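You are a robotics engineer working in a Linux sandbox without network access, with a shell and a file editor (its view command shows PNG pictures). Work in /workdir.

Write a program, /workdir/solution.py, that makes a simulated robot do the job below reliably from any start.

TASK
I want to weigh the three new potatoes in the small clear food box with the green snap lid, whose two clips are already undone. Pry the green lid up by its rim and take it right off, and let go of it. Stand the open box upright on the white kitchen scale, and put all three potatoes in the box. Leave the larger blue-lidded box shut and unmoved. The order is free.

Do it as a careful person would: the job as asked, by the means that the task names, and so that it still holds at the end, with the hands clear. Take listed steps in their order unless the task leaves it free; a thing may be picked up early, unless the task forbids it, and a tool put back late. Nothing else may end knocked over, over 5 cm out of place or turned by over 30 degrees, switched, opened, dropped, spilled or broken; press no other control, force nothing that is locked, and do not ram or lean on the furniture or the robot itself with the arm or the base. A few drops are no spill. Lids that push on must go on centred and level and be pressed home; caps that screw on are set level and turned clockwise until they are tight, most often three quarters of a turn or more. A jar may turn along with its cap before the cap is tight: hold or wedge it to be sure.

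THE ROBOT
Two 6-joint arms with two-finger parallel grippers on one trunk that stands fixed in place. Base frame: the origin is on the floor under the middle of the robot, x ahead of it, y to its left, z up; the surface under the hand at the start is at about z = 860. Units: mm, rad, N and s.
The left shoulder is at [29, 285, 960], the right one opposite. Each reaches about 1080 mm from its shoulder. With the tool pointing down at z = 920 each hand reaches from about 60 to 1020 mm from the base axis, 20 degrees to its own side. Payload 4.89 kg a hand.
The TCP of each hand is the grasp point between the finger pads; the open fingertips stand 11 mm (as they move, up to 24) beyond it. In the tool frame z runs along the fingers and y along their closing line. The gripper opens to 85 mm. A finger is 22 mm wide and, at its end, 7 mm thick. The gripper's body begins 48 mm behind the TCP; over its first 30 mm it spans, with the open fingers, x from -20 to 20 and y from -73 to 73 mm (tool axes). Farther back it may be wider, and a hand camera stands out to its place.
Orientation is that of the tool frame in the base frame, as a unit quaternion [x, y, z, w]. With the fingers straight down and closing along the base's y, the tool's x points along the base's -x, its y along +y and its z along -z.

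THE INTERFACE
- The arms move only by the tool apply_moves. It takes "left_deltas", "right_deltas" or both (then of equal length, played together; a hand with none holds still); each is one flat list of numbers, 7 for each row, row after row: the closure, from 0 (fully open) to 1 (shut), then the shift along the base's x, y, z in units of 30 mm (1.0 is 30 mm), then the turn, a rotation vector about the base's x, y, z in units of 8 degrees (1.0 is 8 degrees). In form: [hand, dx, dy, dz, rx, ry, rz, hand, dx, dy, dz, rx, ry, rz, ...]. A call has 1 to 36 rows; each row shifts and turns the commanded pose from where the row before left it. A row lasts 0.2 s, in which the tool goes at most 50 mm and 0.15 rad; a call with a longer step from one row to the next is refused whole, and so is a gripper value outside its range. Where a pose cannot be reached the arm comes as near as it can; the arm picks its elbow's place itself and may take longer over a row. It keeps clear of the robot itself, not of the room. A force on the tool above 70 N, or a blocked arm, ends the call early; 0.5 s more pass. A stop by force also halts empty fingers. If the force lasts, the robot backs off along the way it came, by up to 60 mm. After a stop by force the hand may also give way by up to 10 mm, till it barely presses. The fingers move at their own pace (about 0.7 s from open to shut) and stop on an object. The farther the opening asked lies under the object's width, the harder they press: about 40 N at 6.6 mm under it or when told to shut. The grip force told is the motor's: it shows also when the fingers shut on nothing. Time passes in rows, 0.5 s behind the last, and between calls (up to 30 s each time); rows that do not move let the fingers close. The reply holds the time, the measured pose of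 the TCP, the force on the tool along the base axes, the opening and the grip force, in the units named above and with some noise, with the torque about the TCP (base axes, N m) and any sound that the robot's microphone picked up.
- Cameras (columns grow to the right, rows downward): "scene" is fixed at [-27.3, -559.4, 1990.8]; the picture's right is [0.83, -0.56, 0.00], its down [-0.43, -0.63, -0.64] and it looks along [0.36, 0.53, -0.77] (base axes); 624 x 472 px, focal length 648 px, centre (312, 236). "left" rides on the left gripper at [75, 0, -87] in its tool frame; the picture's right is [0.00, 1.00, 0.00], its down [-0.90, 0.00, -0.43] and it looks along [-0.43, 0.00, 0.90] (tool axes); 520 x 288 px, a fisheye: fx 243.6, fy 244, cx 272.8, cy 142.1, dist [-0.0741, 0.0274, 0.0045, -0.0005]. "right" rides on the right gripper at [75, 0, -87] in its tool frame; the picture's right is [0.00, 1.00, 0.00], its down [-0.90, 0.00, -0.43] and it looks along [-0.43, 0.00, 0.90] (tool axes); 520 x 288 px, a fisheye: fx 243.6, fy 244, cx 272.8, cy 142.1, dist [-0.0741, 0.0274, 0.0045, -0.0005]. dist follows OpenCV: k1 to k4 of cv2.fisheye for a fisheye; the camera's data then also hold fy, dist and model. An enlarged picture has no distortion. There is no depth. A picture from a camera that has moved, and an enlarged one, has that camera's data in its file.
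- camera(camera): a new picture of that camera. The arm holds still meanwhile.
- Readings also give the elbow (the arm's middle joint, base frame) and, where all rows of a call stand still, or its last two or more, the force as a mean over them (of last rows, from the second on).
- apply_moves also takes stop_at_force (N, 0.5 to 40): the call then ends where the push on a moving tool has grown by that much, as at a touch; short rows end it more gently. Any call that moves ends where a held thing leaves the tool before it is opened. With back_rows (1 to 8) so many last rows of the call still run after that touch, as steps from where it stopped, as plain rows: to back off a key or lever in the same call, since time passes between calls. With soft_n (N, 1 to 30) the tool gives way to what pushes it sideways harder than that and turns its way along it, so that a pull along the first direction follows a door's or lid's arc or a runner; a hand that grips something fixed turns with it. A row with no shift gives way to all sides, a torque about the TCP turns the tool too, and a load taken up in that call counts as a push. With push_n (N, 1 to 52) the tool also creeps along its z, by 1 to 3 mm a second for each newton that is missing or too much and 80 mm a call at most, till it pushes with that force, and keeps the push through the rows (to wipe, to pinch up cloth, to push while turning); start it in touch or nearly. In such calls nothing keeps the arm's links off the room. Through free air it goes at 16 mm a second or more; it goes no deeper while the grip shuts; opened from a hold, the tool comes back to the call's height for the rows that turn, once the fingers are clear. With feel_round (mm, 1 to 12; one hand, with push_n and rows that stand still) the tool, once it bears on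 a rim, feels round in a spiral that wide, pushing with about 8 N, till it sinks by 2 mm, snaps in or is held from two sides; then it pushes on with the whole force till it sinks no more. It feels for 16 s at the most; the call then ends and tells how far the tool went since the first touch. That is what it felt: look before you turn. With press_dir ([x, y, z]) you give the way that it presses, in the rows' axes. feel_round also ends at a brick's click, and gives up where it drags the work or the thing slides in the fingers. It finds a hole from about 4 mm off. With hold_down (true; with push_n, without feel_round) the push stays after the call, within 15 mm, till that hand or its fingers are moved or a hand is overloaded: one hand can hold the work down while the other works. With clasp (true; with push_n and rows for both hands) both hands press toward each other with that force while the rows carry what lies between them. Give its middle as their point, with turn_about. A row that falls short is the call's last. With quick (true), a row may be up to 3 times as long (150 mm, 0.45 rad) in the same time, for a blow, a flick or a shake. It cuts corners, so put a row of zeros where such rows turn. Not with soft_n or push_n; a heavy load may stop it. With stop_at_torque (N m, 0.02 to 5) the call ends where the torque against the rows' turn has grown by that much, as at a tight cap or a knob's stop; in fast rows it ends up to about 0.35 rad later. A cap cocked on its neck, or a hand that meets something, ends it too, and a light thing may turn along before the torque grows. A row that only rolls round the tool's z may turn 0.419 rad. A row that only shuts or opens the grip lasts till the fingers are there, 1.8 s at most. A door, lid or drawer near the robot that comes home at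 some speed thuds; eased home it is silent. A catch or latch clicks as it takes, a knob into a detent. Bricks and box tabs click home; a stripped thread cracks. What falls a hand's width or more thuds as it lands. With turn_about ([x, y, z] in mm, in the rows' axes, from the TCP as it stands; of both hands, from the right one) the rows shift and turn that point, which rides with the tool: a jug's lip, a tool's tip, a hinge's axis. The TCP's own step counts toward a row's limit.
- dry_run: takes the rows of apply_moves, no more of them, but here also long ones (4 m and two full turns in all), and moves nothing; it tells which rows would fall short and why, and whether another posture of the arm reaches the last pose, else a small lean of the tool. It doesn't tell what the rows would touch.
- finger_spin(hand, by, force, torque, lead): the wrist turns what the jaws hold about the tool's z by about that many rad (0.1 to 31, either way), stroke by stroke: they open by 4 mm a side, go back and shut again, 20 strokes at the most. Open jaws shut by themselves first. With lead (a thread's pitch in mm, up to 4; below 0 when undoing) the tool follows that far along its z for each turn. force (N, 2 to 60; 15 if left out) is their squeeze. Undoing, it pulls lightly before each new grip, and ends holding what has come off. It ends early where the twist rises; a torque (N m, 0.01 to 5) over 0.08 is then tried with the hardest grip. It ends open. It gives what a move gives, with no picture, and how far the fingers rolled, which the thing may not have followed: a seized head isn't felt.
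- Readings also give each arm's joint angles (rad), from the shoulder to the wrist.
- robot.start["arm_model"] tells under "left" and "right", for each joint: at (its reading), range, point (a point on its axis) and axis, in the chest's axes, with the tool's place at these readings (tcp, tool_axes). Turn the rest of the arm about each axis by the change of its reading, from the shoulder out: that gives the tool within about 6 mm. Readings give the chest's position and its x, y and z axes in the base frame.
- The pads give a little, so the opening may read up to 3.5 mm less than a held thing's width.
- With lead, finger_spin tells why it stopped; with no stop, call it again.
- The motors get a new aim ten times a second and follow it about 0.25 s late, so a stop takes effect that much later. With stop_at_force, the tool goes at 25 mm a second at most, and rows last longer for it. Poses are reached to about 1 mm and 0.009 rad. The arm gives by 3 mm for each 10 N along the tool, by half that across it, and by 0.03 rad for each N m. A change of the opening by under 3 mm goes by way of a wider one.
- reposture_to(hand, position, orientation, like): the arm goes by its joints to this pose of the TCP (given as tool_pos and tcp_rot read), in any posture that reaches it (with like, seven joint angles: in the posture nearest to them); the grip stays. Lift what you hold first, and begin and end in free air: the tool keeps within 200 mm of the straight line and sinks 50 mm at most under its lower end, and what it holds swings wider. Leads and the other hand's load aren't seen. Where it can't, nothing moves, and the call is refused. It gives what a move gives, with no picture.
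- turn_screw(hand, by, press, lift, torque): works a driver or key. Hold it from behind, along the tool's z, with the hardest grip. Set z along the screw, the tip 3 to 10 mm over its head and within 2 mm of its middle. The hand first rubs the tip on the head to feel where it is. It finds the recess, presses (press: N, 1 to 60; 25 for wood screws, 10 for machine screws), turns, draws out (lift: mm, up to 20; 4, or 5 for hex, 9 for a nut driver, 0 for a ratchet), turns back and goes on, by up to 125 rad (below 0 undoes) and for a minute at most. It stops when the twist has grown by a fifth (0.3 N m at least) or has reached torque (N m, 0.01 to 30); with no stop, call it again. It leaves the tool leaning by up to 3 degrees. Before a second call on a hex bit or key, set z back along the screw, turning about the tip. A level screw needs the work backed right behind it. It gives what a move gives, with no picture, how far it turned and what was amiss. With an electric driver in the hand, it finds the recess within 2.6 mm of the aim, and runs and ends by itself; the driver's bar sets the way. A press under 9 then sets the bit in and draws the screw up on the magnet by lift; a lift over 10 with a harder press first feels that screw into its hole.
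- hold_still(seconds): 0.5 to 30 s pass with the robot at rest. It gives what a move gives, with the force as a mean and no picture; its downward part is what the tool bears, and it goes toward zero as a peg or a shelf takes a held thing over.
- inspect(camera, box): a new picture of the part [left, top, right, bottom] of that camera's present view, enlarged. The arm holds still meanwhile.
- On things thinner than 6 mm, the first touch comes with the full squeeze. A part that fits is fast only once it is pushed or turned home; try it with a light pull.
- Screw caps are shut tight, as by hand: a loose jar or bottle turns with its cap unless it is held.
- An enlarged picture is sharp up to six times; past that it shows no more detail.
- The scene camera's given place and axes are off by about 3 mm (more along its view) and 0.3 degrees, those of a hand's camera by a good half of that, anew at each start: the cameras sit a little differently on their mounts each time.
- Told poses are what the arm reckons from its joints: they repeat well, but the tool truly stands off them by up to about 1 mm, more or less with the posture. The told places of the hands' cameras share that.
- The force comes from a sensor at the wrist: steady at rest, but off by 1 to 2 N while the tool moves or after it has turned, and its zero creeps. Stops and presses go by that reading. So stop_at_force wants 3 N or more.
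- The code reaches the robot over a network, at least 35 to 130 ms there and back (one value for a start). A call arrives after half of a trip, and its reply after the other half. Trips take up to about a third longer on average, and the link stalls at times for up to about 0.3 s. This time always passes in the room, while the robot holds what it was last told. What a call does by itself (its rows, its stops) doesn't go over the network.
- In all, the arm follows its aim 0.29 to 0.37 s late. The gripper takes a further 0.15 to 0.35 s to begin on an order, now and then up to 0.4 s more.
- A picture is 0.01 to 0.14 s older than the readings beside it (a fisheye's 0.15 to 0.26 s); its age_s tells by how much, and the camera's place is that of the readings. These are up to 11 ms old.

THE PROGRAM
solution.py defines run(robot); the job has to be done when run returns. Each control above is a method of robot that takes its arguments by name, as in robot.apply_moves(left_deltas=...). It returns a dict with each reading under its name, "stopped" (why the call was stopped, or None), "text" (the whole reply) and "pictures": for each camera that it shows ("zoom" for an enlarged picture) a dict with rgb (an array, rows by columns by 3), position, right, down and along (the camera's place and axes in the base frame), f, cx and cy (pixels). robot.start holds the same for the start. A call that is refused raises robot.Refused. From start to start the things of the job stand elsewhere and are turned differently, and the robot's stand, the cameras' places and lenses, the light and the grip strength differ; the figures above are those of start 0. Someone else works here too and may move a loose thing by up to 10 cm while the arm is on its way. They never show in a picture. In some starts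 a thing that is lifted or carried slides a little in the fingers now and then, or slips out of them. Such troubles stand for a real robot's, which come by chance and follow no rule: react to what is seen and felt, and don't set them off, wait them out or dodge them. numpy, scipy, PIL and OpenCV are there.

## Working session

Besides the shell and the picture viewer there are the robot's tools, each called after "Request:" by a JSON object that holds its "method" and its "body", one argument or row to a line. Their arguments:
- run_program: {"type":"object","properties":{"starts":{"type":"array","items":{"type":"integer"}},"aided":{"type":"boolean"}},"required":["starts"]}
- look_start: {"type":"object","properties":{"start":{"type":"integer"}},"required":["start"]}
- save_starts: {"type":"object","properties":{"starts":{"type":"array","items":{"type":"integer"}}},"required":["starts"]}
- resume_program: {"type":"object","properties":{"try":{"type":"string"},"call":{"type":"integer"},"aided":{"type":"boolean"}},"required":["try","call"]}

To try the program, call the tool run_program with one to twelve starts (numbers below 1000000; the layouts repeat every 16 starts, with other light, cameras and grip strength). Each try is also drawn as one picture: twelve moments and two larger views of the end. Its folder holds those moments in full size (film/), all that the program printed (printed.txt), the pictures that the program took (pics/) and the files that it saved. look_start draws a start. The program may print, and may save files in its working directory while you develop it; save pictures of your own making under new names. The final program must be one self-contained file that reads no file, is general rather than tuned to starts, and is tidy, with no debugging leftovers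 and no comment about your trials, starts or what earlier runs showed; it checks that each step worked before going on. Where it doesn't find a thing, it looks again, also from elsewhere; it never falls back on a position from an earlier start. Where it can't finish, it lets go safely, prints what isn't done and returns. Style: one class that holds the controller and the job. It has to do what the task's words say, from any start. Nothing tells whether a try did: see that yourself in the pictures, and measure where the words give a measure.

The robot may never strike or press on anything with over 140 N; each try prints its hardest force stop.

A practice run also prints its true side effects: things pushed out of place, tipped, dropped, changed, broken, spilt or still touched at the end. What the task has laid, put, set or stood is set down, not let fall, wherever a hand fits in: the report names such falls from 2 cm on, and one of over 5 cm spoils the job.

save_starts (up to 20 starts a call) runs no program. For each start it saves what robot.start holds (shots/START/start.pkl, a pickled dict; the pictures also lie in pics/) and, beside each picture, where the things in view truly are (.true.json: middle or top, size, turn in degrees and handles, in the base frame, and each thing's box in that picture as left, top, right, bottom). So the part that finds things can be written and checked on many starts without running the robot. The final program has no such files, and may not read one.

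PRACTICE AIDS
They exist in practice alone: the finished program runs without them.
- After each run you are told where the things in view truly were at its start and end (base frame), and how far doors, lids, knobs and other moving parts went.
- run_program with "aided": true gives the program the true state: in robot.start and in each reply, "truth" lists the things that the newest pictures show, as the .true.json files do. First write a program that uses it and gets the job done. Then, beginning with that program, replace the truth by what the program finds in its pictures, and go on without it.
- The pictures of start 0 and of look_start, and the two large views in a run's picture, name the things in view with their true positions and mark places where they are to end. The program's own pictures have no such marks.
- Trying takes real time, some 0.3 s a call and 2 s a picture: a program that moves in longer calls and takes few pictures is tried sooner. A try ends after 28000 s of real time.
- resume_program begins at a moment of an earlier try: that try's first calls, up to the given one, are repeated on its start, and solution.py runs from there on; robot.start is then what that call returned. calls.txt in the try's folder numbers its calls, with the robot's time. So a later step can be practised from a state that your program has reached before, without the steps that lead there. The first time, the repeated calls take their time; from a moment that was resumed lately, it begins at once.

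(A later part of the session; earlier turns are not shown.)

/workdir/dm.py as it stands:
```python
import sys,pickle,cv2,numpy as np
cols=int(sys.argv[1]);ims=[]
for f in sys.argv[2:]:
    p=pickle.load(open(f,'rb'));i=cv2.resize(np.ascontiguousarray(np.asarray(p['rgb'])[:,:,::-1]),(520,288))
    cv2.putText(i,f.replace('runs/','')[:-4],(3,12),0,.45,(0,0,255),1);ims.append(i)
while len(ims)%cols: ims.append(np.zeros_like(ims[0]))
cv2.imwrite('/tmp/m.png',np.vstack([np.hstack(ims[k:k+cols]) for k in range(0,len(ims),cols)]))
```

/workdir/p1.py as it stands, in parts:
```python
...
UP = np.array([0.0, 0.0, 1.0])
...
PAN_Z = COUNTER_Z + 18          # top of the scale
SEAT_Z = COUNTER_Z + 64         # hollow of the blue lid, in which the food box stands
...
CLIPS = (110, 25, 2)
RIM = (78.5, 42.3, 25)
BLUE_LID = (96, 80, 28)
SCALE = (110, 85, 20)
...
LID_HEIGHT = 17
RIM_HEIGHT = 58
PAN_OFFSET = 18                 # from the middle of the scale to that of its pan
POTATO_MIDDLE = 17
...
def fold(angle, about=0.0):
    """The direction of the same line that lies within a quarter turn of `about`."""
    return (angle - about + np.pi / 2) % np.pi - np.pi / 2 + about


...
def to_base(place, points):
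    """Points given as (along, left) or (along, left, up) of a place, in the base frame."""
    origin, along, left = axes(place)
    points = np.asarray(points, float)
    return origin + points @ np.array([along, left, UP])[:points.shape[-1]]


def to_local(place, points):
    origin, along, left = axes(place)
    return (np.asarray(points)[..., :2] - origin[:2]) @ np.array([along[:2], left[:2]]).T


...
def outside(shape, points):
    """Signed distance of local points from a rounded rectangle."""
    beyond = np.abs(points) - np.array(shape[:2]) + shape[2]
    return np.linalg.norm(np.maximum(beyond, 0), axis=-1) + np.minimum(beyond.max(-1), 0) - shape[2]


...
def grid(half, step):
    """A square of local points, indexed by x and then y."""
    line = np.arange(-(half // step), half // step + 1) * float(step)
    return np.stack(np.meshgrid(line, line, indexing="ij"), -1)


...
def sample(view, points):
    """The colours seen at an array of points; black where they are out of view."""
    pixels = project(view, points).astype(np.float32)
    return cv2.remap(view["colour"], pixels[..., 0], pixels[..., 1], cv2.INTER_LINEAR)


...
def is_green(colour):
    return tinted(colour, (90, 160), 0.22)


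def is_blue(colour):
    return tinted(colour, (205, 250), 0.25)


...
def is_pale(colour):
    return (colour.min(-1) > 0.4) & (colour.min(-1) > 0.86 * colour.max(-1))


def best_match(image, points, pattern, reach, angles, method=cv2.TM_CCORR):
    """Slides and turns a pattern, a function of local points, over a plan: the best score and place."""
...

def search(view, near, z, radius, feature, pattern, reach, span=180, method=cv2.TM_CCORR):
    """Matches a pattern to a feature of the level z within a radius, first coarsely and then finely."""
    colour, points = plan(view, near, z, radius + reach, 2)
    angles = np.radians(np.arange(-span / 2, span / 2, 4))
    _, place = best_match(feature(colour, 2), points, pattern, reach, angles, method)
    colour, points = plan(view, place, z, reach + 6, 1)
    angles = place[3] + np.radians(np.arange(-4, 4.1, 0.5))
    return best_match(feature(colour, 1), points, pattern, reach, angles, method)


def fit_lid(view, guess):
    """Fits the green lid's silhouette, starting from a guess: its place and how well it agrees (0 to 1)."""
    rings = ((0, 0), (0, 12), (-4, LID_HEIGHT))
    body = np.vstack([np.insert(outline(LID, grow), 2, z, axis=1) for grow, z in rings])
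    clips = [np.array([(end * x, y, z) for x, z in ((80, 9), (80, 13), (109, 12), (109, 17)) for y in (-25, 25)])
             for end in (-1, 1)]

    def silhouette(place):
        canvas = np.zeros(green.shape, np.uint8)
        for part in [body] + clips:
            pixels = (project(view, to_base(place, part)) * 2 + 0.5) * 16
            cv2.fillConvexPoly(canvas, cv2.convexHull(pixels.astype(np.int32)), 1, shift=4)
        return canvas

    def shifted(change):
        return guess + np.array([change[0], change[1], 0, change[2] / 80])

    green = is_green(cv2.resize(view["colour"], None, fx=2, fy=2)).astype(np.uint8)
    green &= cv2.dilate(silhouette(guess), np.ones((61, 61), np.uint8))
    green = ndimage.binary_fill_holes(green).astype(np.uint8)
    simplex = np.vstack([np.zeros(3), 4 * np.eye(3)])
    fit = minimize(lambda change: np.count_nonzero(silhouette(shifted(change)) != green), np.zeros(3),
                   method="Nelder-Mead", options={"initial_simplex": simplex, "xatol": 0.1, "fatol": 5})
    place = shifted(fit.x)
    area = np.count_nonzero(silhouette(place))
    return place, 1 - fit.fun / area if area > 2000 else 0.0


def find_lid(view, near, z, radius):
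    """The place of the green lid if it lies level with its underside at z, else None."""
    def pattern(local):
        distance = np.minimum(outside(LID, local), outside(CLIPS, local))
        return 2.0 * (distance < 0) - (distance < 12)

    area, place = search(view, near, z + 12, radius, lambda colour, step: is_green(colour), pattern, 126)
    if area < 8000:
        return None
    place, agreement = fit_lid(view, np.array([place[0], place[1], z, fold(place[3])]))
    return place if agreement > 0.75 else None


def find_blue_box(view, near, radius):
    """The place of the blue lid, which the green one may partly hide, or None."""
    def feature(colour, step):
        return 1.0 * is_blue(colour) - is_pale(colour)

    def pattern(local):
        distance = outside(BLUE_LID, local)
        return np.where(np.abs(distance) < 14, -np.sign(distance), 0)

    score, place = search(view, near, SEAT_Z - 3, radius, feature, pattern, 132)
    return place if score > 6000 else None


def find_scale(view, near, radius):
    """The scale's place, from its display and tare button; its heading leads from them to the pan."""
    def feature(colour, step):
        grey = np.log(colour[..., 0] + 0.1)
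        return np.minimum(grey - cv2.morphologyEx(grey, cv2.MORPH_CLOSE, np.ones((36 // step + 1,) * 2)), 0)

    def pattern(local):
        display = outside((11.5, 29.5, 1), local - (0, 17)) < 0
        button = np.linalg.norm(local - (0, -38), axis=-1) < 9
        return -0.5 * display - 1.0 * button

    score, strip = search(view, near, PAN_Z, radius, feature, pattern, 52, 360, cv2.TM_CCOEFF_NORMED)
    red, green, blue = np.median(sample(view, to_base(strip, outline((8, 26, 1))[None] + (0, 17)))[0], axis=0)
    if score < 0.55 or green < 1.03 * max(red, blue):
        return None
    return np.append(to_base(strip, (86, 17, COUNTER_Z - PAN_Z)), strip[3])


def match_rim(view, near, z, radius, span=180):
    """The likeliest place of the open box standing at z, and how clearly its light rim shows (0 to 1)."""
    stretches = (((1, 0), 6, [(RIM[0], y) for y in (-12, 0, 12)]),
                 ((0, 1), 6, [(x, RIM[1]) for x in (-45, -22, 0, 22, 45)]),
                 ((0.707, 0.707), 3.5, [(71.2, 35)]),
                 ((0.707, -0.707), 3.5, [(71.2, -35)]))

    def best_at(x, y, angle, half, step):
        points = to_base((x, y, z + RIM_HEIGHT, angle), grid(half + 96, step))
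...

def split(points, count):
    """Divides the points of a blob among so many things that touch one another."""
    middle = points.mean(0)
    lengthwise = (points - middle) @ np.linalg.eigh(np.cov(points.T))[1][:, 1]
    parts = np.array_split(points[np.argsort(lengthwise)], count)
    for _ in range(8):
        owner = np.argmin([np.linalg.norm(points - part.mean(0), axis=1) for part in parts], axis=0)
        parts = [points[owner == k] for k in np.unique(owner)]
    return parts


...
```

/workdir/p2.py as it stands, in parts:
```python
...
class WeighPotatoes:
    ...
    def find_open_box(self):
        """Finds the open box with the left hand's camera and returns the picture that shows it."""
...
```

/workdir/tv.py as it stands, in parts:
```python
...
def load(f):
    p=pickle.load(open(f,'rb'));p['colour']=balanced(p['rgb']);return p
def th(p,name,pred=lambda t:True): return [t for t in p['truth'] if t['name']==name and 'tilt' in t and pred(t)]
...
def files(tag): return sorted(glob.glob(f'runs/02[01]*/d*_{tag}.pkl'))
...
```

Request:
{"method": "resume_program", "body": {
  "try": "025_start24",
  "call": 25,
  "aided": true
}}

```text
start 24: the program ran to its end; ended at 46 s after 11 calls; force stops 0; side effects: food box is still touched; food box/cap is still touched; picture: runs/026_start24/film.png
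truly, at the start (base frame, mm): food box middle [400.0, -100.0, 954.0], turned 180.0 degrees; kitchen scale pan top [588.0, 145.0, 878.0], turned -90.0 degrees; new potato middle [242.0, -27.0, 877.0], turned 144.0 degrees; new potato middle [236.0, 165.0, 877.0], turned -40.0 degrees; new potato middle [383.0, 230.0, 876.0], turned -104.0 degrees; lid middle [400.0, -100.0, 983.0], turned 180.0 degrees; green-lidded food box clip middle [302.0, -100.0, 989.0], turned to 100.0 degrees (shut 0.0, open 100.0); green-lidded food box clip middle [498.0, -100.0, 989.0], turned to 100.0 degrees (shut 0.0, open 100.0); lid middle [400.0, -100.0, 919.0], turned 180.0 degrees; sandwich box clip middle [305.0, -100.0, 912.0], turned to 0.0 degrees (shut 0.0, open 100.0); sandwich box clip middle [495.0, -100.0, 912.0], turned to 0.0 degrees (shut 0.0, open 100.0); sandwich box middle [400.0, -100.0, 890.0], turned 180.0 degrees; measuring jug middle [535.0, -295.0, 932.0], turned -90.0 degrees
truly, at the end (base frame, mm): food box middle [400.0, -100.0, 954.0], turned -180.0 degrees; kitchen scale pan top [588.0, 145.0, 878.0], turned -90.0 degrees; new potato middle [242.0, -27.0, 877.0], turned 144.0 degrees; new potato middle [236.0, 165.0, 877.0], turned -40.0 degrees; new potato middle [383.0, 230.0, 876.0], turned -104.0 degrees; lid middle [400.0, -100.0, 919.0], turned 180.0 degrees; sandwich box clip middle [305.0, -100.0, 912.0], turned to 0.0 degrees (shut 0.0, open 100.0); lid middle [401.0, -90.0, 997.0], turned -180.0 degrees; sandwich box middle [400.0, -100.0, 890.0], turned 180.0 degrees; green-lidded food box clip middle [303.0, -89.0, 1002.0], turned to 99.8 degrees (shut 0.0, open 100.0); green-lidded food box clip middle [499.0, -88.0, 1003.0], turned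 to 99.8 degrees (shut 0.0, open 100.0); sandwich box clip middle [495.0, -100.0, 912.0], turned to 0.0 degrees (shut 0.0, open 100.0); kitchen scale tare button middle [484.0, 90.0, 879.0], slid to -0.0 (shut 0.0, open 2.0); toaster browning dial middle [601.0, -160.0, 898.0], turned to 100.0 degrees (shut 0.0, open 250.0); measuring jug middle [535.0, -295.0, 932.0], turned -90.0 degrees; kitchen scale middle [570.0, 145.0, 869.0], turned -90.0 degrees
truly, parts that move: green-lidded food box clip turns from 0 (shut) to 100 (open) degrees: 100 at the start, 99.9 to 100 on the way, 99.9 at the end; green-lidded food box clip turns from 0 (shut) to 100 (open) degrees: 100 at the start, 99.9 to 100 on the way, 99.9 at the end; sandwich box clip turns from 0 (shut) to 100 (open) degrees: 0 at the start, 0 to 0 on the way, 0 at the end; sandwich box clip turns from 0 (shut) to 100 (open) degrees: 0 at the start, 0 to 0 on the way, 0 at the end; kitchen scale tare button slides from 0 (shut) to 2 (open) mm: -0 at the start, -0 to -0 on the way, -0 at the end; toaster browning dial turns from 0 (shut) to 250 (open) degrees: 100 at the start, 100 to 100 on the way, 100 at the end; toaster lever slides from 0 (shut) to 76 (open) mm: -0 at the start, -0 to -0 on the way, -0 at the end; tea drawer slides from 0 (shut) to 420 (open) mm: 0 at the start, 0 to 0 on the way, 0 at the end
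```

```bash
cd /workdir && cut -c1-150 runs/026_start24/log.txt; python3 dm.py 3 runs/026_start24/x*.pkl
```

```text
   snap grip od box [400.0, -100.0, 954.0] 180.0/0 [924.0, 985.0] | lid [400.0, -100.0, 983.0] 180.0/0 [975.0, 992.0]
40 experiment mv l 406,-35,992 F 1.0,0.6,0.6 w 17.7 RF -0.9,-1.2,0.5 pop  
   snap pop od box [400.0, -101.0, 954.0] -180.0/0 [924.0, 985.0] | lid [400.0, -100.0, 985.0] 180.0/3 [974.0, 997.0]
42 experiment mv l 407,-34,988 F 0.5,1.1,-0.8 w 17.1 RF 0.0,-2.0,0.8   
   snap p4 od box [400.0, -101.0, 954.0] 180.0/0 [924.0, 985.0] | lid [400.0, -100.0, 988.0] 180.0/1 [979.0, 997.0]
43 experiment mv l 406,-33,985 F 0.2,-0.4,-2.3 w 16.8 RF 0.2,0.2,1.2   
   snap m4 od box [400.0, -100.0, 955.0] -180.0/0 [924.0, 985.0] | lid [400.0, -99.0, 993.0] -180.0/7 [978.0, 1007.0]
44 experiment mv l 407,-32,983 F 0.5,1.0,0.5 w 16.8 RF -0.2,-1.8,0.8   
   snap m10 od box [400.0, -101.0, 954.0] 180.0/0 [924.0, 985.0] | lid [401.0, -97.0, 998.0] -180.0/13 [978.0, 1017.0]
46 experiment mv l 406,-24.0,983 F -0.3,-0.9,-0.6 w 16.8 RF 0.2,0.2,0.2   
   snap out8 od box [400.0, -100.0, 954.0] -180.0/0 [924.0, 985.0] | lid [401.0, -90.0, 997.0] -180.0/13 [978.0, 1017.0]
```

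View /tmp/m.png

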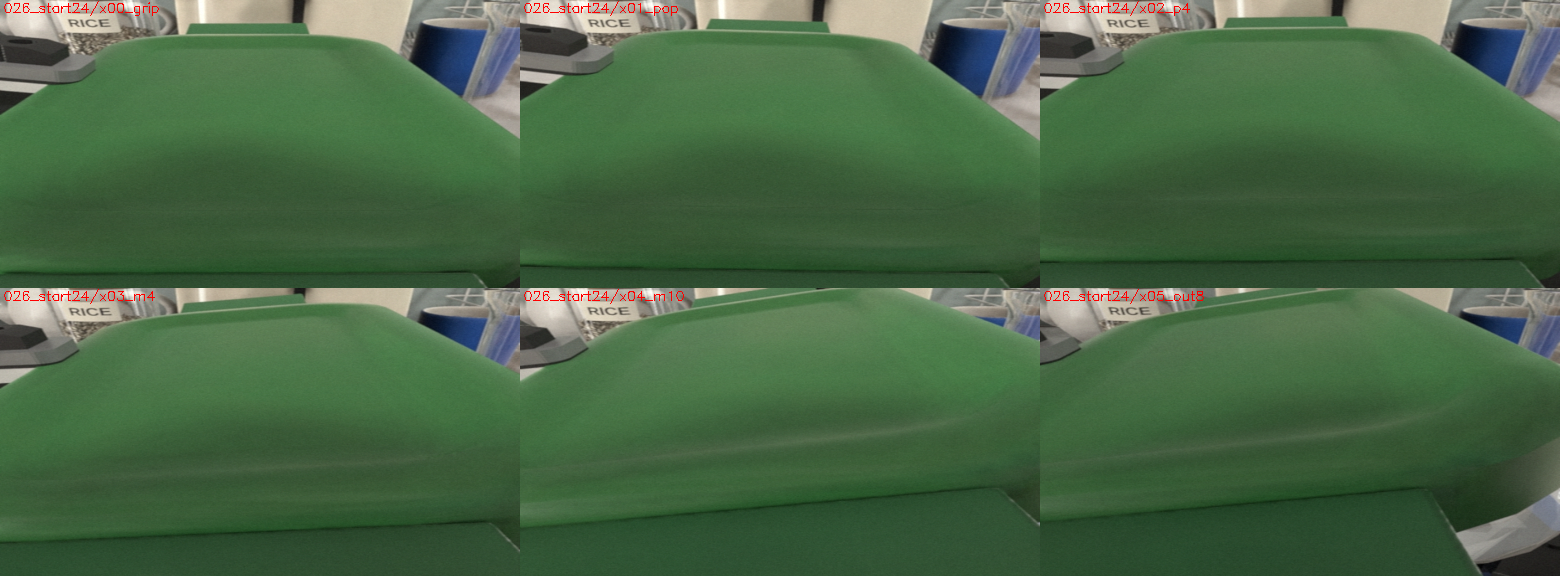

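```bash
cd /workdir && grep -nE -B12 -A8 "no longer" runs/025_start17/log.txt | cut -c1-110 | sed 's/ F .*w / w /'; echo; grep -E "lay_lid|choose|carry_box mv|match_rim|put_pot" runs/025_start21/log.txt | cut -c1-80 | head -32
```

```text
102-136 park_right repo r 401,-219,1184 w 85.2    
103-139 park_right mv r 400,-541,1250 w 85.2    
104-142 find_open_box mv l 401,-180,1094 w 25.7    
105-  look 15 find_open_box
106-     match_rim ([409,-178,924,-8] 0.66)
107-     find_scale [567,46,860,0]
108-144 carry_box mv l 416,-136,1027 w 34.9    
109-  look 16 carry_box
110-     match_rim ([412,-179,924,-4] 0.41)
111-     match_rim ([411,-176,860,-8] 0.41)
112-     match_rim ([389,-165,878,-6] 0.37)
113-     match_rim ([412,-179,924,-4] 0.41)
114:>>> Setback: the box is no longer where it was seen
115-148 clear_hands mv l 416,-136,1101 w 34.9    
116-149 park_right mv r 400,-540,1250 w 85.2    
117-151 find_open_box mv l 400,-179,1095 w 34.9    
118-  look 17 find_open_box
119-     match_rim ([409,-179,924,-7] 0.64)
120-     find_scale [567,44,860,0]
121-153 carry_box mv l 414,-137,1026 w 34.9    
122-  look 18 carry_box
--
238-274 put_potato_in mv l 552,106,1068 w 38.4    
239-  look 38 put_potato_in
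240-     match_rim ([576,47,878,4] 0.32)
241-     match_rim ([545,42,860,3] 0.41)
242-     match_rim ([655,88,878,-73] 0.34)
243-     match_rim ([626,96,924,-22] 0.42)
244-278 put_potato_in mv l 582,45,1028 w 38.4    
245-  look 39 put_potato_in
246-     match_rim ([598,44,878,1] 0.38)
247-     match_rim ([681,24,860,-66] 0.46)
248-     match_rim ([598,44,878,1] 0.38)
249-     match_rim ([582,56,924,-9] 0.49)
250:>>> Setback: the box is no longer where it was seen
251-285 clear_hands mv l 294,225,915 w 36.7    
252-288 clear_hands mv l 294,225,890 w 36.7    
253-289 clear_hands mv l 294,225,890 w 56.4    
254-291 clear_hands mv l 293,225,1100 w 56.4    
255-292 park_right mv r 400,-540,1250 w 85.2    
256-295 find_open_box mv l 572,45,1055 w 56.4    
257-  look 40 find_open_box
258-     match_rim ([581,48,878,0] 0.39)

     choose_lid_spot [364,16,860,-30]
47 lay_lid_down mv l 401,70,1023 F 0.4,1.6,-0.8 w 16.7 RF 0.4,-0.7,2.2   
  look 7 lay_lid_down
48 lay_lid_down mv l 399,67,924 F -0.1,1.5,-0.4 w 16.7 RF -0.5,0.5,2.6   
50 lay_lid_down mv l 400,68,906 F 0.1,-0.1,-0.5 w 17.3 RF -0.4,0.6,0.8  and): th
52 lay_lid_down mv l 400,67,906 F 0.3,0.2,-0.7 w 26.0 RF -0.3,0.4,0.3   
53 lay_lid_down mv l 406,82,903 F -2.6,-0.8,0.5 w 26.0 RF -0.2,0.0,0.5   
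55 lay_lid_down mv l 409,84,1099 F -0.6,-1.2,-1.0 w 26.0 RF 0.2,0.4,0.0   
     match_rim ([400,-146,924,2] 0.84)
73 carry_box mv l 397,-106,1026 F 0.3,-1.4,-1.5 w 34.8    
     match_rim ([401,-147,924,-0] 0.73)
76 carry_box mv l 400,-106,985 F -0.6,-0.1,0.4 w 34.8    
78 carry_box mv l 399,-107,1002 F -0.7,-0.8,-1.5 w 7.2    
80 carry_box mv l 497,15.7,1002 F -1.2,-0.9,-0.7 w 7.2    
82 carry_box mv l 573,112,1002 F -0.4,-1.1,-0.6 w 7.2    
84 carry_box mv l 592,130,962 F -0.5,-0.4,-0.1 w 7.2    
87 carry_box mv l 592,130,936 F -0.6,-0.3,-0.3 w 6.8   hand): the force on the t
88 carry_box mv l 591,129,936 F -0.5,0.2,0.1 w 30.0    
90 carry_box mv l 592,129,996 F 0.3,-0.1,-1.0 w 30.0    
     match_rim ([590,88,878,-8] 0.83)
110 put_potato_in mv l 409,251,984 F -0.6,0.0,-0.8 w 40.5    
112 put_potato_in mv l 589,88,1008 F -0.4,-0.6,0.6 w 40.5    
  look 16 put_potato_in
     match_rim ([588,89,878,-6] 0.74)
116 put_potato_in mv l 610,87,997 F -1.2,-1.9,0.6 w 40.5    
122 put_potato_in mv l 622,85,913 F -0.4,0.1,-0.7 w 40.5   hand): the force on t
123 put_potato_in mv l 622,86,913 F 0.2,0.5,0.1 w 47.7    
125 put_potato_in mv l 602,89,1002 F 0.9,0.3,-0.3 w 47.7    
     match_rim ([590,89,878,-3] 0.86)
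149 put_potato_in mv l 299,133,984 F 0.0,0.0,-0.8 w 48.8    
152 put_potato_in mv l 591,91,1008 F 0.2,-1.3,0.3 w 48.8    
  look 21 put_potato_in
```

```bash
cd /workdir && for s in 17 18 19 20 21 22 23 29 30; do echo -n "$s: "; grep -A1 -E "look .* (find_open_box|carry_box|put_potato_in)" runs/025_start$s/log.txt | grep match_rim | awk '{printf "%s ", $NF}' | tr -d ')'; echo; done; d=runs/025_start17; python3 dm.py 3 $d/d15*.pkl $d/d16*.pkl $d/d36*.pkl $d/d39*.pkl $d/d40*.pkl runs/025_start21/d11*.pkl
```

```text
17: 0.66 0.41 0.64 0.50 0.42 0.28 0.48 0.42 0.42 0.32 0.47 0.39 0.30 0.32 0.38 0.39 0.37 0.50 0.49 0.54 0.46 0.51 
18: 0.82 0.55 0.76 0.76 0.85 0.72 0.88 0.76 0.86 
19: 0.71 0.61 0.65 0.71 0.71 0.77 0.78 0.73 0.76 
20: 0.75 0.72 0.79 0.74 0.78 0.71 0.79 0.66 0.83 
21: 0.84 0.73 0.83 0.74 0.86 0.73 0.92 0.74 0.83 
22: 0.80 0.53 0.76 0.73 0.84 0.73 0.81 0.75 0.87 
23: 0.80 0.56 0.81 0.70 0.84 0.69 0.87 0.65 0.92 
29: 0.78 0.68 0.74 0.67 0.78 0.74 0.77 0.74 0.74 
30: 0.83 0.54 0.82 0.75 0.77 0.75 0.86 0.75 0.85 
```

View /tmp/m.png

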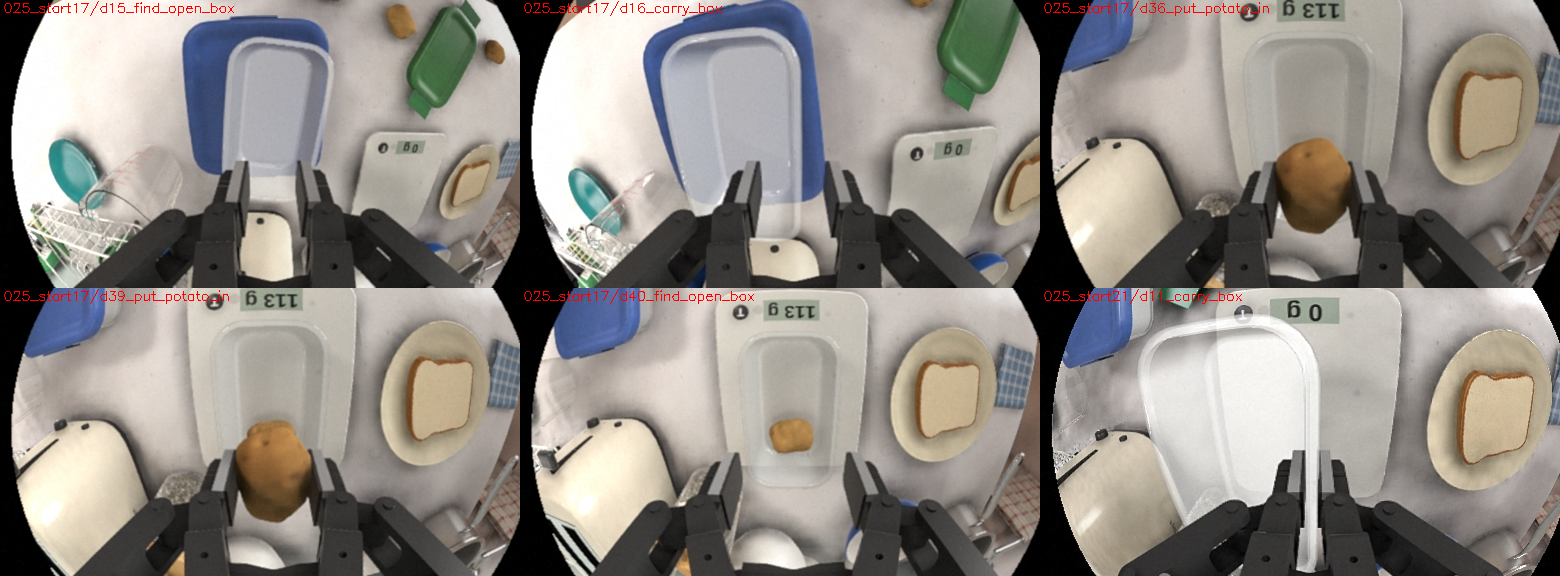

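```bash
cd /workdir && cat > t4.py <<'E'
import glob,pickle
from p1 import *
from tv import load,th,files
def rect(p,pl,dz):
    g=np.stack(np.meshgrid(np.arange(-100,100.1,.5),np.arange(-60,60.1,.5),indexing='ij'),-1)
    c=np.log(sample(p,to_base((pl[0],pl[1],pl[2]+dz,pl[3]),g))+.1)
    return c
rows=[]
for dz in (59,4):
  ims=[]
  for tag in('box','box2','onscale','overbox','s17'):
    acc=[]
    if tag=='s17': L=[(load(f),np.array([581,46,878,0.])) for f in sorted(glob.glob('runs/025_start17/d[34]*find_open_box.pkl'))]
    else:
      L=[]
      for f in files(tag)[:12]:
        p=load(f);t=th(p,'food box')[0];L.append((p,np.array([*t['centre'][:2],t['foot_top_z'][0],fold(np.radians(t['yaw']))])))
    for p,pl in L:
        pl,_=match_rim(p,pl,pl[2],4,span=6)
        c=cv2.GaussianBlur(rect(p,pl,dz).mean(-1),(0,0),1.5);m=np.hypot(*np.gradient(c))*2;acc.append(m/(m+.008))
    ims.append(np.mean(acc,0))
  rows.append(np.hstack(ims))
cv2.imwrite('/tmp/m.png',np.vstack(rows)*255)
E
python3 t4.py
```

```text
[ WARN:0@11.997] global loadsave.cpp:1063 imwrite_ Unsupported depth image for selected encoder is fallbacked to CV_8U.
```

View /tmp/m.png

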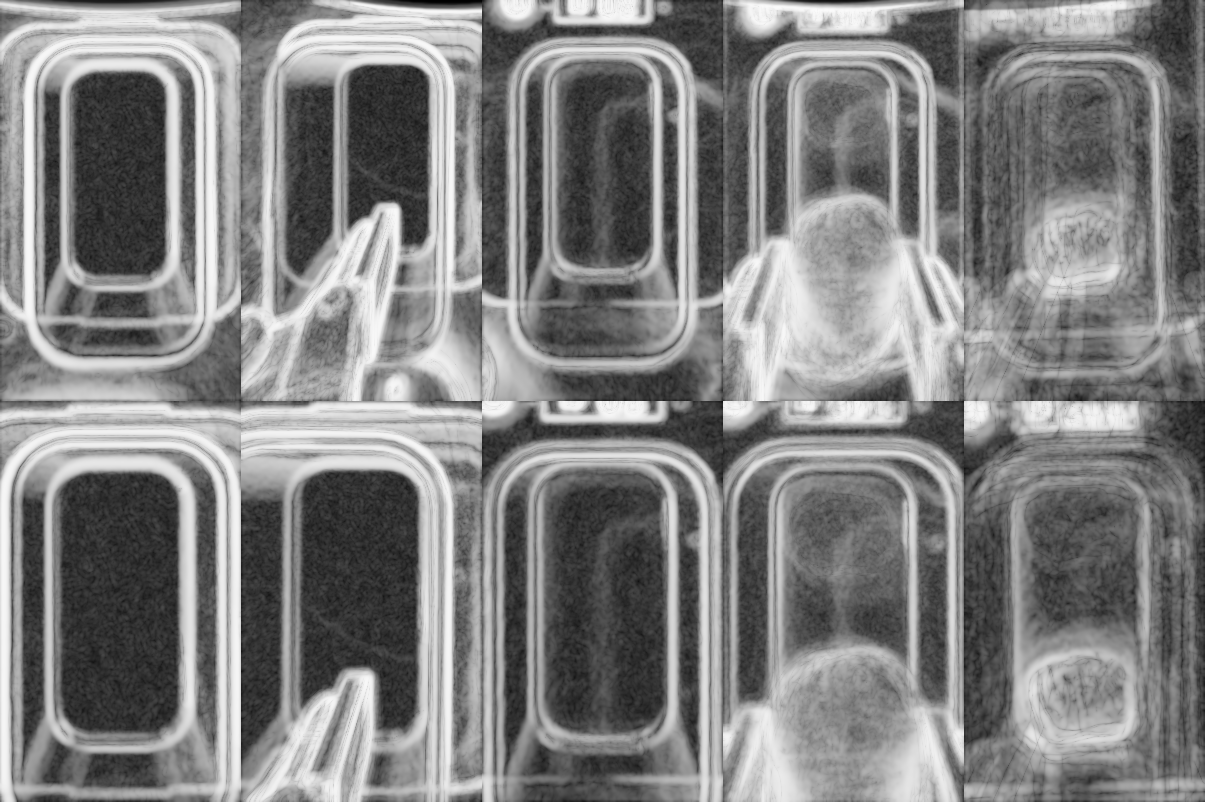

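```bash
cd /workdir && cp p1.py p1_old.py && python3 - <<'E'
s=open('p1.py').read()
a=s.index('def search(');b=s.index('def fit_lid')
s=s[:a]+'''def search(around, radius, span, feature, pattern, reach, method=cv2.TM_CCORR):
    """Matches a pattern to a feature within so many mm and degrees of a place, coarsely and then finely."""
    for step, half, turns in ((2, radius, np.arange(-span, span + 1, 3)), (1, 6, np.arange(-3, 3.1, 0.5))):
        points = to_base((*around[:3], 0), grid(half + reach, step))
        score, around = best_match(feature(points, step), points, pattern, reach, around[3] + np.radians(turns),
                                   method)
    return score, around


'''+s[b:]
s=s.replace('''    area, place = search(view, near, z + 12, radius, lambda colour, step: is_green(colour), pattern, 126)
''','''    area, place = search((*near[:2], z + 12, 0), radius, 90, feature, pattern, 126)
''').replace('''at z, else None."""
    def pattern(local):''','''at z, else None."""
    def feature(points, step):
        return is_green(sample(view, points))

    def pattern(local):''')
s=s.replace('''    def feature(colour, step):
        return 1.0 * is_blue(colour) - is_pale(colour)''','''    def feature(points, step):
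        colour = sample(view, points)
        return 1.0 * is_blue(colour) - is_pale(colour)''').replace("search(view, near, SEAT_Z - 3, radius, feature, pattern, 132)","search((*near[:2], SEAT_Z - 3, 0), radius, 90, feature, pattern, 132)")
s=s.replace('''    def feature(colour, step):
        grey = np.log(colour[..., 0] + 0.1)''','''    def feature(points, step):
        grey = np.log(sample(view, points)[..., 0] + 0.1)''').replace("search(view, near, PAN_Z, radius, feature, pattern, 52, 360, cv2.TM_CCOEFF_NORMED)","search((*near[:2], PAN_Z, 0), radius, 180, feature, pattern, 52, cv2.TM_CCOEFF_NORMED)")
a=s.index('def match_rim(');b=s.index('def split')
s=s[:a]+'''EPS=0.004;CW=1.5;SG=1.0
def edge_directions(layers, faint):
    """The direction of the edges in a stack of plans, as a complex number of twice its angle; 0 where faint."""
    slopes = np.gradient(layers, axis=0) + 1j * np.gradient(layers, axis=1)
    return (slopes ** 2).sum(-1) / ((np.abs(slopes) ** 2).sum(-1) + faint ** 2)


def match_box(view, around, radius, span):
    """The likeliest place of the open box near a place, and how clearly its rim and floor show (0 to 1)."""
    def feature(points, step):
        levels = []
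        for height, _ in BOX_EDGES:
            colour = cv2.GaussianBlur(np.log(sample(view, points + UP * height) + 0.1), (0, 0), SG / step)
            layers = np.dstack([colour.mean(-1), CW * (colour[..., 2] - colour[..., 0])])
            levels.append(edge_directions(layers, EPS * step))
        return np.dstack([np.real(levels).T.swapaxes(0, 1), np.imag(levels).T.swapaxes(0, 1)])

    def pattern(local):
        levels = []
        for _, shapes in BOX_EDGES:
            distances = [outside(shape, local) for shape in shapes]
            levels.append(sum(edge_directions(d[..., None], 0.01) * np.exp(-d ** 2 / 2) for d in distances))
        levels = np.dstack(levels) / np.abs(levels).sum()
        return np.dstack([levels.real, levels.imag])

    score, place = search(around, radius, span, feature, pattern, 92)
    place[3] = fold(place[3])
    return place, score


'''+s[b:]
s=s.replace("return np.dstack([np.real(levels).T.swapaxes(0, 1), np.imag(levels).T.swapaxes(0, 1)])","return np.dstack([*np.real(levels), *np.imag(levels)])").replace('''        levels = np.dstack(levels) / np.abs(levels).sum()
        return np.dstack([levels.real, levels.imag])''','''        return np.dstack([*np.real(levels), *np.imag(levels)]) / np.abs(levels).sum()''')
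s=s.replace("RIM = (78.5, 42.3, 25)\n","RIM = (81.5, 45.5, 28)\nMOUTH = (76, 39.5, 22)\nFOOT = (70.5, 34.5, 18)\n").replace("RIM_HEIGHT = 58\n","BOX_EDGES = ((59, (RIM, MOUTH)), (4, (FOOT,)))      # heights and outlines\n")
open('p1.py','w').write(s)
E
cat > t5.py <<'E'
import sys,glob,time,p1
from p1 import *
from tv import load,th,files
from multiprocessing import Pool
cv2.setNumThreads(1)
D=[]
for tag in('box','box2','onscale','overbox','inbox'):
    for f in files(tag)[:14]:
        t=th(load(f),'food box')[0];D.append((tag,f,np.array([*t['centre'][:2],t['foot_top_z'][0],fold(np.radians(t['yaw']))])))
for f in sorted(glob.glob('runs/025_start17/d[2345]*.pkl')):
    n=int(f.split('/d')[1][:2])
    if n>21 and('find_open' in f or 'put_pot' in f):D.append(('s17'+f[-9:-4],f,np.array([581,45,878,0.])))
for f in files('scale'):
    t=th(load(f),'kitchen scale')[0];D.append(('noscale',f,np.array([*t['centre'][:2],878,0.])));D.append(('nocounter',f,np.array([*t['centre'][:2],860,0.])))
for f in sorted(glob.glob('runs/025*/d10_carry_box.pkl')):
    p=load(f);D.append(('noblue',f,np.array([p['position'][0]-20,p['position'][1]-165,924,0.])))
def one(d):
    t0=time.process_time();pl,s=match_box(load(d[1]),d[2]+(7,-5,0,.1),120,90);e=pl-d[2];return [e[0],e[1],np.degrees(fold(e[3])),s,time.process_time()-t0]
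for cfg in sys.argv[1:]:
    p1.EPS,p1.CW,p1.SG=map(float,cfg.split(','));print(cfg)
    with Pool() as P:R=np.array(P.map(one,D))
    for tag in dict.fromkeys(d[0] for d in D):
        E=R[[d[0]==tag for d in D]];ok=np.hypot(E[:,0],E[:,1])<9
        print(f' {tag:9s}',len(E),'bad',(~ok).sum(),'score',E[:,3].min().round(2),E[:,3].mean().round(2),E[:,3].max().round(2),*((E[ok,:3].mean(0).round(1),E[ok,:3].std(0).round(1)) if tag[:2]!='no' else()))
    print(R[:,4].mean())
E
nproc; timeout 570 python3 t5.py 0.004,1.5,1
```

```text
2
0.004,1.5,1
 box       9 bad 0 score 0.8 0.87 0.93 [ 0.1 -1.6 -0.2] [1.6 1.7 0.2]
 box2      9 bad 0 score 0.63 0.69 0.74 [ 0.3 -1.3  0.5] [1.5 1.6 0.5]
 onscale   9 bad 0 score 0.62 0.8 0.92 [-0.9 -0.7 -0.2] [1.1 1.3 0.3]
 overbox   14 bad 1 score 0.54 0.66 0.74 [0.  0.1 0.4] [1.7 1.5 0.6]
 inbox     14 bad 0 score 0.59 0.78 0.91 [-0.6 -0.1  0.1] [2.2 1.4 0.2]
 s17n_box  10 bad 0 score 0.48 0.59 0.64 [ 2.8 -1.9  0.3] [3.5 0.7 0.5]
 s17to_in  7 bad 0 score 0.46 0.53 0.56 [ 4.6 -1.7  0.5] [0.9 0.5 0.8]
 noscale   13 bad 13 score 0.38 0.44 0.48
 nocounter 13 bad 13 score 0.41 0.46 0.49
 noblue    7 bad 7 score 0.33 0.38 0.44
0.7110922668380955
```

```bash
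cd /workdir && python3 - <<'E'
s=open('p1.py').read()
s=s.replace("EPS=0.004;CW=1.5;SG=1.0","EPS=0.004;CW=1.5;SG=1.0;SUR=5;K=1")
s=s.replace("        return np.dstack([*np.real(levels), *np.imag(levels)])\n","        edges = np.dstack([*np.real(levels), *np.imag(levels)])\n        return edges - K * cv2.GaussianBlur(edges, (0, 0), SUR / step)\n")
open('p1.py','w').write(s)
E
sed -i 's/p1.EPS,p1.CW,p1.SG=/p1.EPS,p1.CW,p1.SG,p1.SUR,p1.K=/' t5.py; timeout 570 python3 t5.py 0.004,1.5,1,5,1 0.004,1.5,1,10,1 0.006,1.0,0.8,10,1 0.003,1.0,0.7,8,1
```

```text
0.004,1.5,1,5,1
 box       9 bad 0 score 0.22 0.24 0.26 [ 0.2 -1.6 -0.1] [1.8 1.7 0.2]
 box2      9 bad 0 score 0.17 0.2 0.23 [ 1.6 -1.7  0.6] [2.1 1.4 0.6]
 onscale   9 bad 0 score 0.22 0.27 0.3 [-1.  -0.7 -0.1] [1.2 1.3 0.3]
 overbox   14 bad 1 score 0.13 0.21 0.24 [-0.2 -0.2  0.1] [1.8 1.5 0.6]
 inbox     14 bad 0 score 0.16 0.26 0.3 [-1.1 -0.1  0.1] [1.9 1.4 0.2]
 s17n_box  10 bad 0 score 0.15 0.17 0.2 [ 2.3 -1.9  0.2] [3.9 0.7 0.4]
 s17to_in  7 bad 0 score 0.15 0.16 0.17 [ 3.3 -1.7  0.6] [2.8 0.5 0.7]
 noscale   13 bad 13 score 0.08 0.09 0.11
 nocounter 13 bad 13 score 0.08 0.1 0.13
 noblue    7 bad 7 score 0.09 0.1 0.12
0.7276148137714286
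0.004,1.5,1,10,1
 box       9 bad 0 score 0.33 0.37 0.41 [ 0.2 -1.6 -0. ] [1.8 1.7 0.2]
 box2      9 bad 0 score 0.3 0.36 0.39 [ 1.  -1.6  0.6] [1.6 1.6 0.6]
 onscale   9 bad 0 score 0.33 0.43 0.48 [-0.9 -0.7 -0.2] [1.1 1.3 0.3]
 overbox   14 bad 1 score 0.21 0.32 0.36 [ 0.  -0.1  0.3] [1.7 1.6 0.5]
 inbox     14 bad 0 score 0.26 0.4 0.47 [-0.6 -0.1  0.1] [2.4 1.4 0.2]
 s17n_box  10 bad 0 score 0.26 0.29 0.32 [ 2.6 -1.9  0.2] [3.9 0.7 0.5]
 s17to_in  7 bad 1 score 0.2 0.24 0.27 [ 4.5 -1.8  0.4] [1.  0.7 0.8]
 noscale   13 bad 13 score 0.15 0.17 0.19
 nocounter 13 bad 13 score 0.15 0.18 0.21
 noblue    7 bad 7 score 0.15 0.18 0.23
0.6933598843428572
0.006,1.0,0.8,10,1
 box       9 bad 0 score 0.33 0.39 0.43 [ 0.1 -1.6 -0. ] [1.6 1.7 0.2]
 box2      9 bad 0 score 0.29 0.36 0.4 [ 0.6 -1.6  0.5] [1.6 1.4 0.6]
 onscale   9 bad 0 score 0.29 0.42 0.5 [-0.9 -0.6 -0.1] [1.1 1.4 0.2]
 overbox   14 bad 2 score 0.2 0.31 0.36 [-0.1  0.1  0.4] [1.8 1.6 0.4]
 inbox     14 bad 0 score 0.23 0.39 0.49 [-0.9 -0.1  0.1] [1.6 1.4 0.2]
 s17n_box  10 bad 0 score 0.21 0.25 0.28 [ 2.5 -1.9  0.3] [3.9 0.7 0.5]
 s17to_in  7 bad 3 score 0.18 0.21 0.23 [ 4.  -1.8  0.6] [0.7 0.8 1. ]
 noscale   13 bad 13 score 0.15 0.17 0.19
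 nocounter 13 bad 13 score 0.15 0.19 0.21
 noblue    7 bad 7 score 0.14 0.18 0.22
0.7181844191809529
0.003,1.0,0.7,8,1
 box       9 bad 0 score 0.31 0.35 0.39 [ 0.  -1.4 -0. ] [1.6 1.8 0.2]
 box2      9 bad 0 score 0.26 0.32 0.35 [ 0.7 -1.4  0.3] [1.6 1.4 0.4]
 onscale   9 bad 0 score 0.3 0.39 0.44 [-0.9 -0.7 -0.1] [1.3 1.4 0.2]
 overbox   14 bad 1 score 0.18 0.29 0.32 [0.  0.  0.3] [1.7 1.5 0.5]
 inbox     14 bad 0 score 0.23 0.36 0.43 [-1.1 -0.1  0.1] [1.7 1.4 0.2]
 s17n_box  10 bad 0 score 0.22 0.25 0.29 [ 2.5 -2.   0.3] [3.7 0.6 0.5]
 s17to_in  7 bad 1 score 0.17 0.21 0.23 [ 3.3 -1.8  0.6] [3.  0.7 0.8]
 noscale   13 bad 13 score 0.12 0.14 0.16
 nocounter 13 bad 13 score 0.12 0.15 0.18
 noblue    7 bad 7 score 0.11 0.16 0.2
0.6962106604095238
```

```bash
cd /workdir && python3 - <<'E'
s=open('p1.py').read()
a=s.index('EPS=0.004');b=s.index('def split')
s=s[:a]+'''EPS=0.004;CW=1.5;SG=1.0;SUR=5;K=1
def fine_edges(colour, step):
    """The directions of a plan's long, sharp edges, however faint, as complex numbers of twice their angle."""
    shade = np.log(colour + 0.1)
    layers = np.dstack([shade.mean(-1), CW * (shade[..., 2] - shade[..., 0])])
    window = grid(12, step)
    angles = np.radians(np.arange(0, 180, 15))
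    strengths = []
    for angle in angles:
        across, along = np.moveaxis(to_local((0, 0, 0, angle), window), -1, 0)
        kernel = across * np.exp(-((across / SG) ** 2 + (along / K) ** 2) / 2)
        strengths.append((cv2.filter2D(layers, -1, kernel / np.abs(kernel).sum()) ** 2).sum(-1))
    strength = np.max(strengths, axis=0)
    peak = cv2.dilate(strength, np.ones((4 // step + 1,) * 2))
    return np.exp(2j * angles[np.argmax(strengths, axis=0)]) * strength / (peak + EPS ** 2)


def match_box(view, around, radius, span):
    """The likeliest place of the open box near a place, and how clearly its rim and floor show (0 to 1)."""
    def feature(points, step):
        levels = [fine_edges(sample(view, points + UP * height), step) for height, _ in BOX_EDGES]
        edges = np.dstack([*np.real(levels), *np.imag(levels)])
        return edges - cv2.GaussianBlur(edges, (0, 0), SUR / step)

    def ring(distance):
        return (np.gradient(distance, axis=0) + 1j * np.gradient(distance, axis=1)) ** 2 * np.exp(-distance ** 2 / 2)

    def pattern(local):
        levels = [sum(ring(outside(shape, local)) for shape in shapes) for _, shapes in BOX_EDGES]
        return np.dstack([*np.real(levels), *np.imag(levels)]) / np.abs(levels).sum()

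    score, place = search(around, radius, span, feature, pattern, 92)
    place[3] = fold(place[3])
    return place, score


'''+s[b:]
open('p1.py','w').write(s)
E
sed -i 's/^    print(R\[:,4\].mean())/    print(R[:,4].mean().round(2),[(d[1][5:],r[:3].round()) for d,r in zip(D,R) if d[0][:2]!="no" and np.hypot(r[0],r[1])>=9])/' t5.py
timeout 570 python3 t5.py 0.005,1.5,1,10,4 0.003,1.5,1.2,10,4
```

```text
0.005,1.5,1,10,4
 box       9 bad 0 score 0.3 0.36 0.4 [-0.6 -1.2 -0.2] [1.6 1.7 0.2]
 box2      9 bad 0 score 0.22 0.27 0.31 [-0.6 -1.1  0.3] [1.4 1.4 0.4]
 onscale   9 bad 0 score 0.29 0.34 0.39 [-0.8 -0.4 -0.2] [1.1 1.3 0.2]
 overbox   14 bad 0 score 0.16 0.22 0.26 [-0.1  0.   0.1] [1.6 1.6 0.5]
 inbox     14 bad 0 score 0.22 0.31 0.39 [-0.9 -0.2  0.1] [1.7 1.4 0.2]
 s17n_box  10 bad 2 score 0.15 0.21 0.27 [ 4.1 -2.   0. ] [0.8 0.5 0.3]
 s17to_in  7 bad 1 score 0.16 0.18 0.2 [ 4.2 -2.   0.1] [0.7 0.8 1.1]
 noscale   13 bad 13 score 0.12 0.15 0.18
 nocounter 13 bad 13 score 0.1 0.16 0.19
 noblue    7 bad 7 score 0.08 0.13 0.16
0.8 [('025_start17/d28_put_potato_in.pkl', array([11., -2.,  0.])), ('025_start17/d48_find_open_box.pkl', array([11., 83.,  0.])), ('025_start17/d54_find_open_box.pkl', array([ 5., 83.,  0.]))]
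0.003,1.5,1.2,10,4
 box       9 bad 0 score 0.3 0.36 0.41 [-0.6 -1.2 -0.3] [1.6 1.7 0. ]
 box2      9 bad 0 score 0.22 0.28 0.31 [-0.6 -1.1  0.2] [1.4 1.4 0.3]
 onscale   9 bad 0 score 0.3 0.35 0.39 [-0.8 -0.4 -0.2] [1.1 1.3 0.2]
 overbox   14 bad 0 score 0.16 0.23 0.27 [-0.2  0.   0.1] [1.5 1.6 0.6]
 inbox     14 bad 0 score 0.23 0.32 0.4 [-0.9 -0.2  0.1] [1.7 1.4 0.2]
 s17n_box  10 bad 1 score 0.15 0.22 0.27 [ 3.1 -2.   0.1] [3.3 0.7 0.4]
 s17to_in  7 bad 1 score 0.16 0.18 0.19 [ 4.2 -2.   0.1] [0.7 0.8 1.1]
 noscale   13 bad 13 score 0.14 0.16 0.18
 nocounter 13 bad 13 score 0.12 0.17 0.2
 noblue    7 bad 7 score 0.09 0.14 0.17
0.83 [('025_start17/d28_put_potato_in.pkl', array([11., -2.,  0.])), ('025_start17/d54_find_open_box.pkl', array([ 5., 83.,  0.]))]
```

```bash
cd /workdir && python3 - <<'E'
s=open('p1.py').read()
a=s.index('def fine_edges');b=s.index('def match_box')
s=s[:a]+'''def fine_edges(colour, step):
    """The directions of the edges on pale or blue ground, however faint, as complex numbers of twice the angle."""
    shade = cv2.GaussianBlur(np.log(colour + 0.1), (0, 0), SG / step)
    layers = np.dstack([shade.mean(-1), CW * (shade[..., 2] - shade[..., 0])])
    slopes = (np.gradient(layers, axis=0) + 1j * np.gradient(layers, axis=1)) / step
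    ground = ndimage.binary_erosion(colour[..., 2] > np.maximum(0.86 * colour.max(-1), 0.33), iterations=int(K) // step)
    return ground * (slopes ** 2).sum(-1) / ((np.abs(slopes) ** 2).sum(-1) + EPS ** 2)


'''+s[b:]
open('p1.py','w').write(s)
E
timeout 570 python3 t5.py 0.003,1.5,0.8,8,2 0.002,2.5,1,6,2 0.003,1.5,0.8,8,4
```

```text
0.003,1.5,0.8,8,2
 box       9 bad 0 score 0.31 0.34 0.38 [ 0.1 -1.6 -0. ] [1.6 1.7 0.2]
 box2      9 bad 0 score 0.26 0.31 0.34 [ 0.3 -1.3  0.7] [1.4 1.6 0.5]
 onscale   9 bad 0 score 0.31 0.39 0.43 [-0.9 -0.6 -0.1] [1.3 1.4 0.2]
 overbox   14 bad 0 score 0.22 0.29 0.32 [-0.2 -0.1 -0.1] [1.7 1.6 0.4]
 inbox     14 bad 0 score 0.25 0.37 0.43 [-0.5 -0.2  0.1] [2.1 1.4 0.2]
 s17n_box  10 bad 0 score 0.24 0.27 0.31 [ 3.  -1.9  0.2] [3.2 0.7 0.4]
 s17to_in  7 bad 0 score 0.2 0.23 0.24 [ 3.3 -2.   0.1] [3.1 0.5 0.2]
 noscale   13 bad 13 score 0.12 0.14 0.16
 nocounter 13 bad 13 score 0.12 0.15 0.18
 noblue    7 bad 7 score 0.11 0.15 0.18
0.69 []
0.002,2.5,1,6,2
 box       9 bad 0 score 0.25 0.27 0.3 [ 0.4 -1.7 -0.1] [1.9 1.6 0.2]
 box2      9 bad 0 score 0.2 0.23 0.26 [ 1.3 -1.7  0.8] [1.9 1.4 0.6]
 onscale   9 bad 0 score 0.27 0.31 0.33 [-0.8 -0.7 -0. ] [1.2 1.3 0.3]
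 overbox   14 bad 0 score 0.18 0.24 0.27 [-0.4 -0.1  0. ] [2.  1.5 0.4]
 inbox     14 bad 0 score 0.21 0.3 0.34 [-0.5 -0.1  0.1] [2.3 1.4 0.3]
 s17n_box  10 bad 0 score 0.21 0.23 0.26 [ 2.8 -2.   0.1] [3.5 0.6 0.4]
 s17to_in  7 bad 0 score 0.17 0.19 0.21 [ 3.3 -1.9  0.2] [3.1 0.3 0.2]
 noscale   13 bad 13 score 0.09 0.11 0.12
 nocounter 13 bad 13 score 0.1 0.12 0.15
 noblue    7 bad 7 score 0.09 0.11 0.13
0.71 []
0.003,1.5,0.8,8,4
 box       9 bad 0 score 0.31 0.35 0.38 [ 0.1 -1.6 -0. ] [1.6 1.7 0.2]
 box2      9 bad 0 score 0.26 0.31 0.34 [ 0.6 -1.3  0.6] [1.9 1.6 0.5]
 onscale   9 bad 0 score 0.31 0.39 0.43 [-0.9 -0.6 -0.1] [1.3 1.4 0.2]
 overbox   14 bad 0 score 0.22 0.29 0.32 [-0.1 -0.2 -0.1] [1.8 1.6 0.5]
 inbox     14 bad 0 score 0.25 0.37 0.43 [-0.9 -0.1  0.1] [1.5 1.4 0.2]
 s17n_box  10 bad 0 score 0.24 0.27 0.31 [ 2.9 -2.   0.2] [3.4 0.6 0.4]
 s17to_in  7 bad 0 score 0.2 0.22 0.24 [ 3.4 -2.   0. ] [2.8 0.5 0.4]
 noscale   13 bad 13 score 0.12 0.14 0.16
 nocounter 13 bad 13 score 0.12 0.15 0.18
 noblue    7 bad 7 score 0.12 0.15 0.18
0.7 []
```

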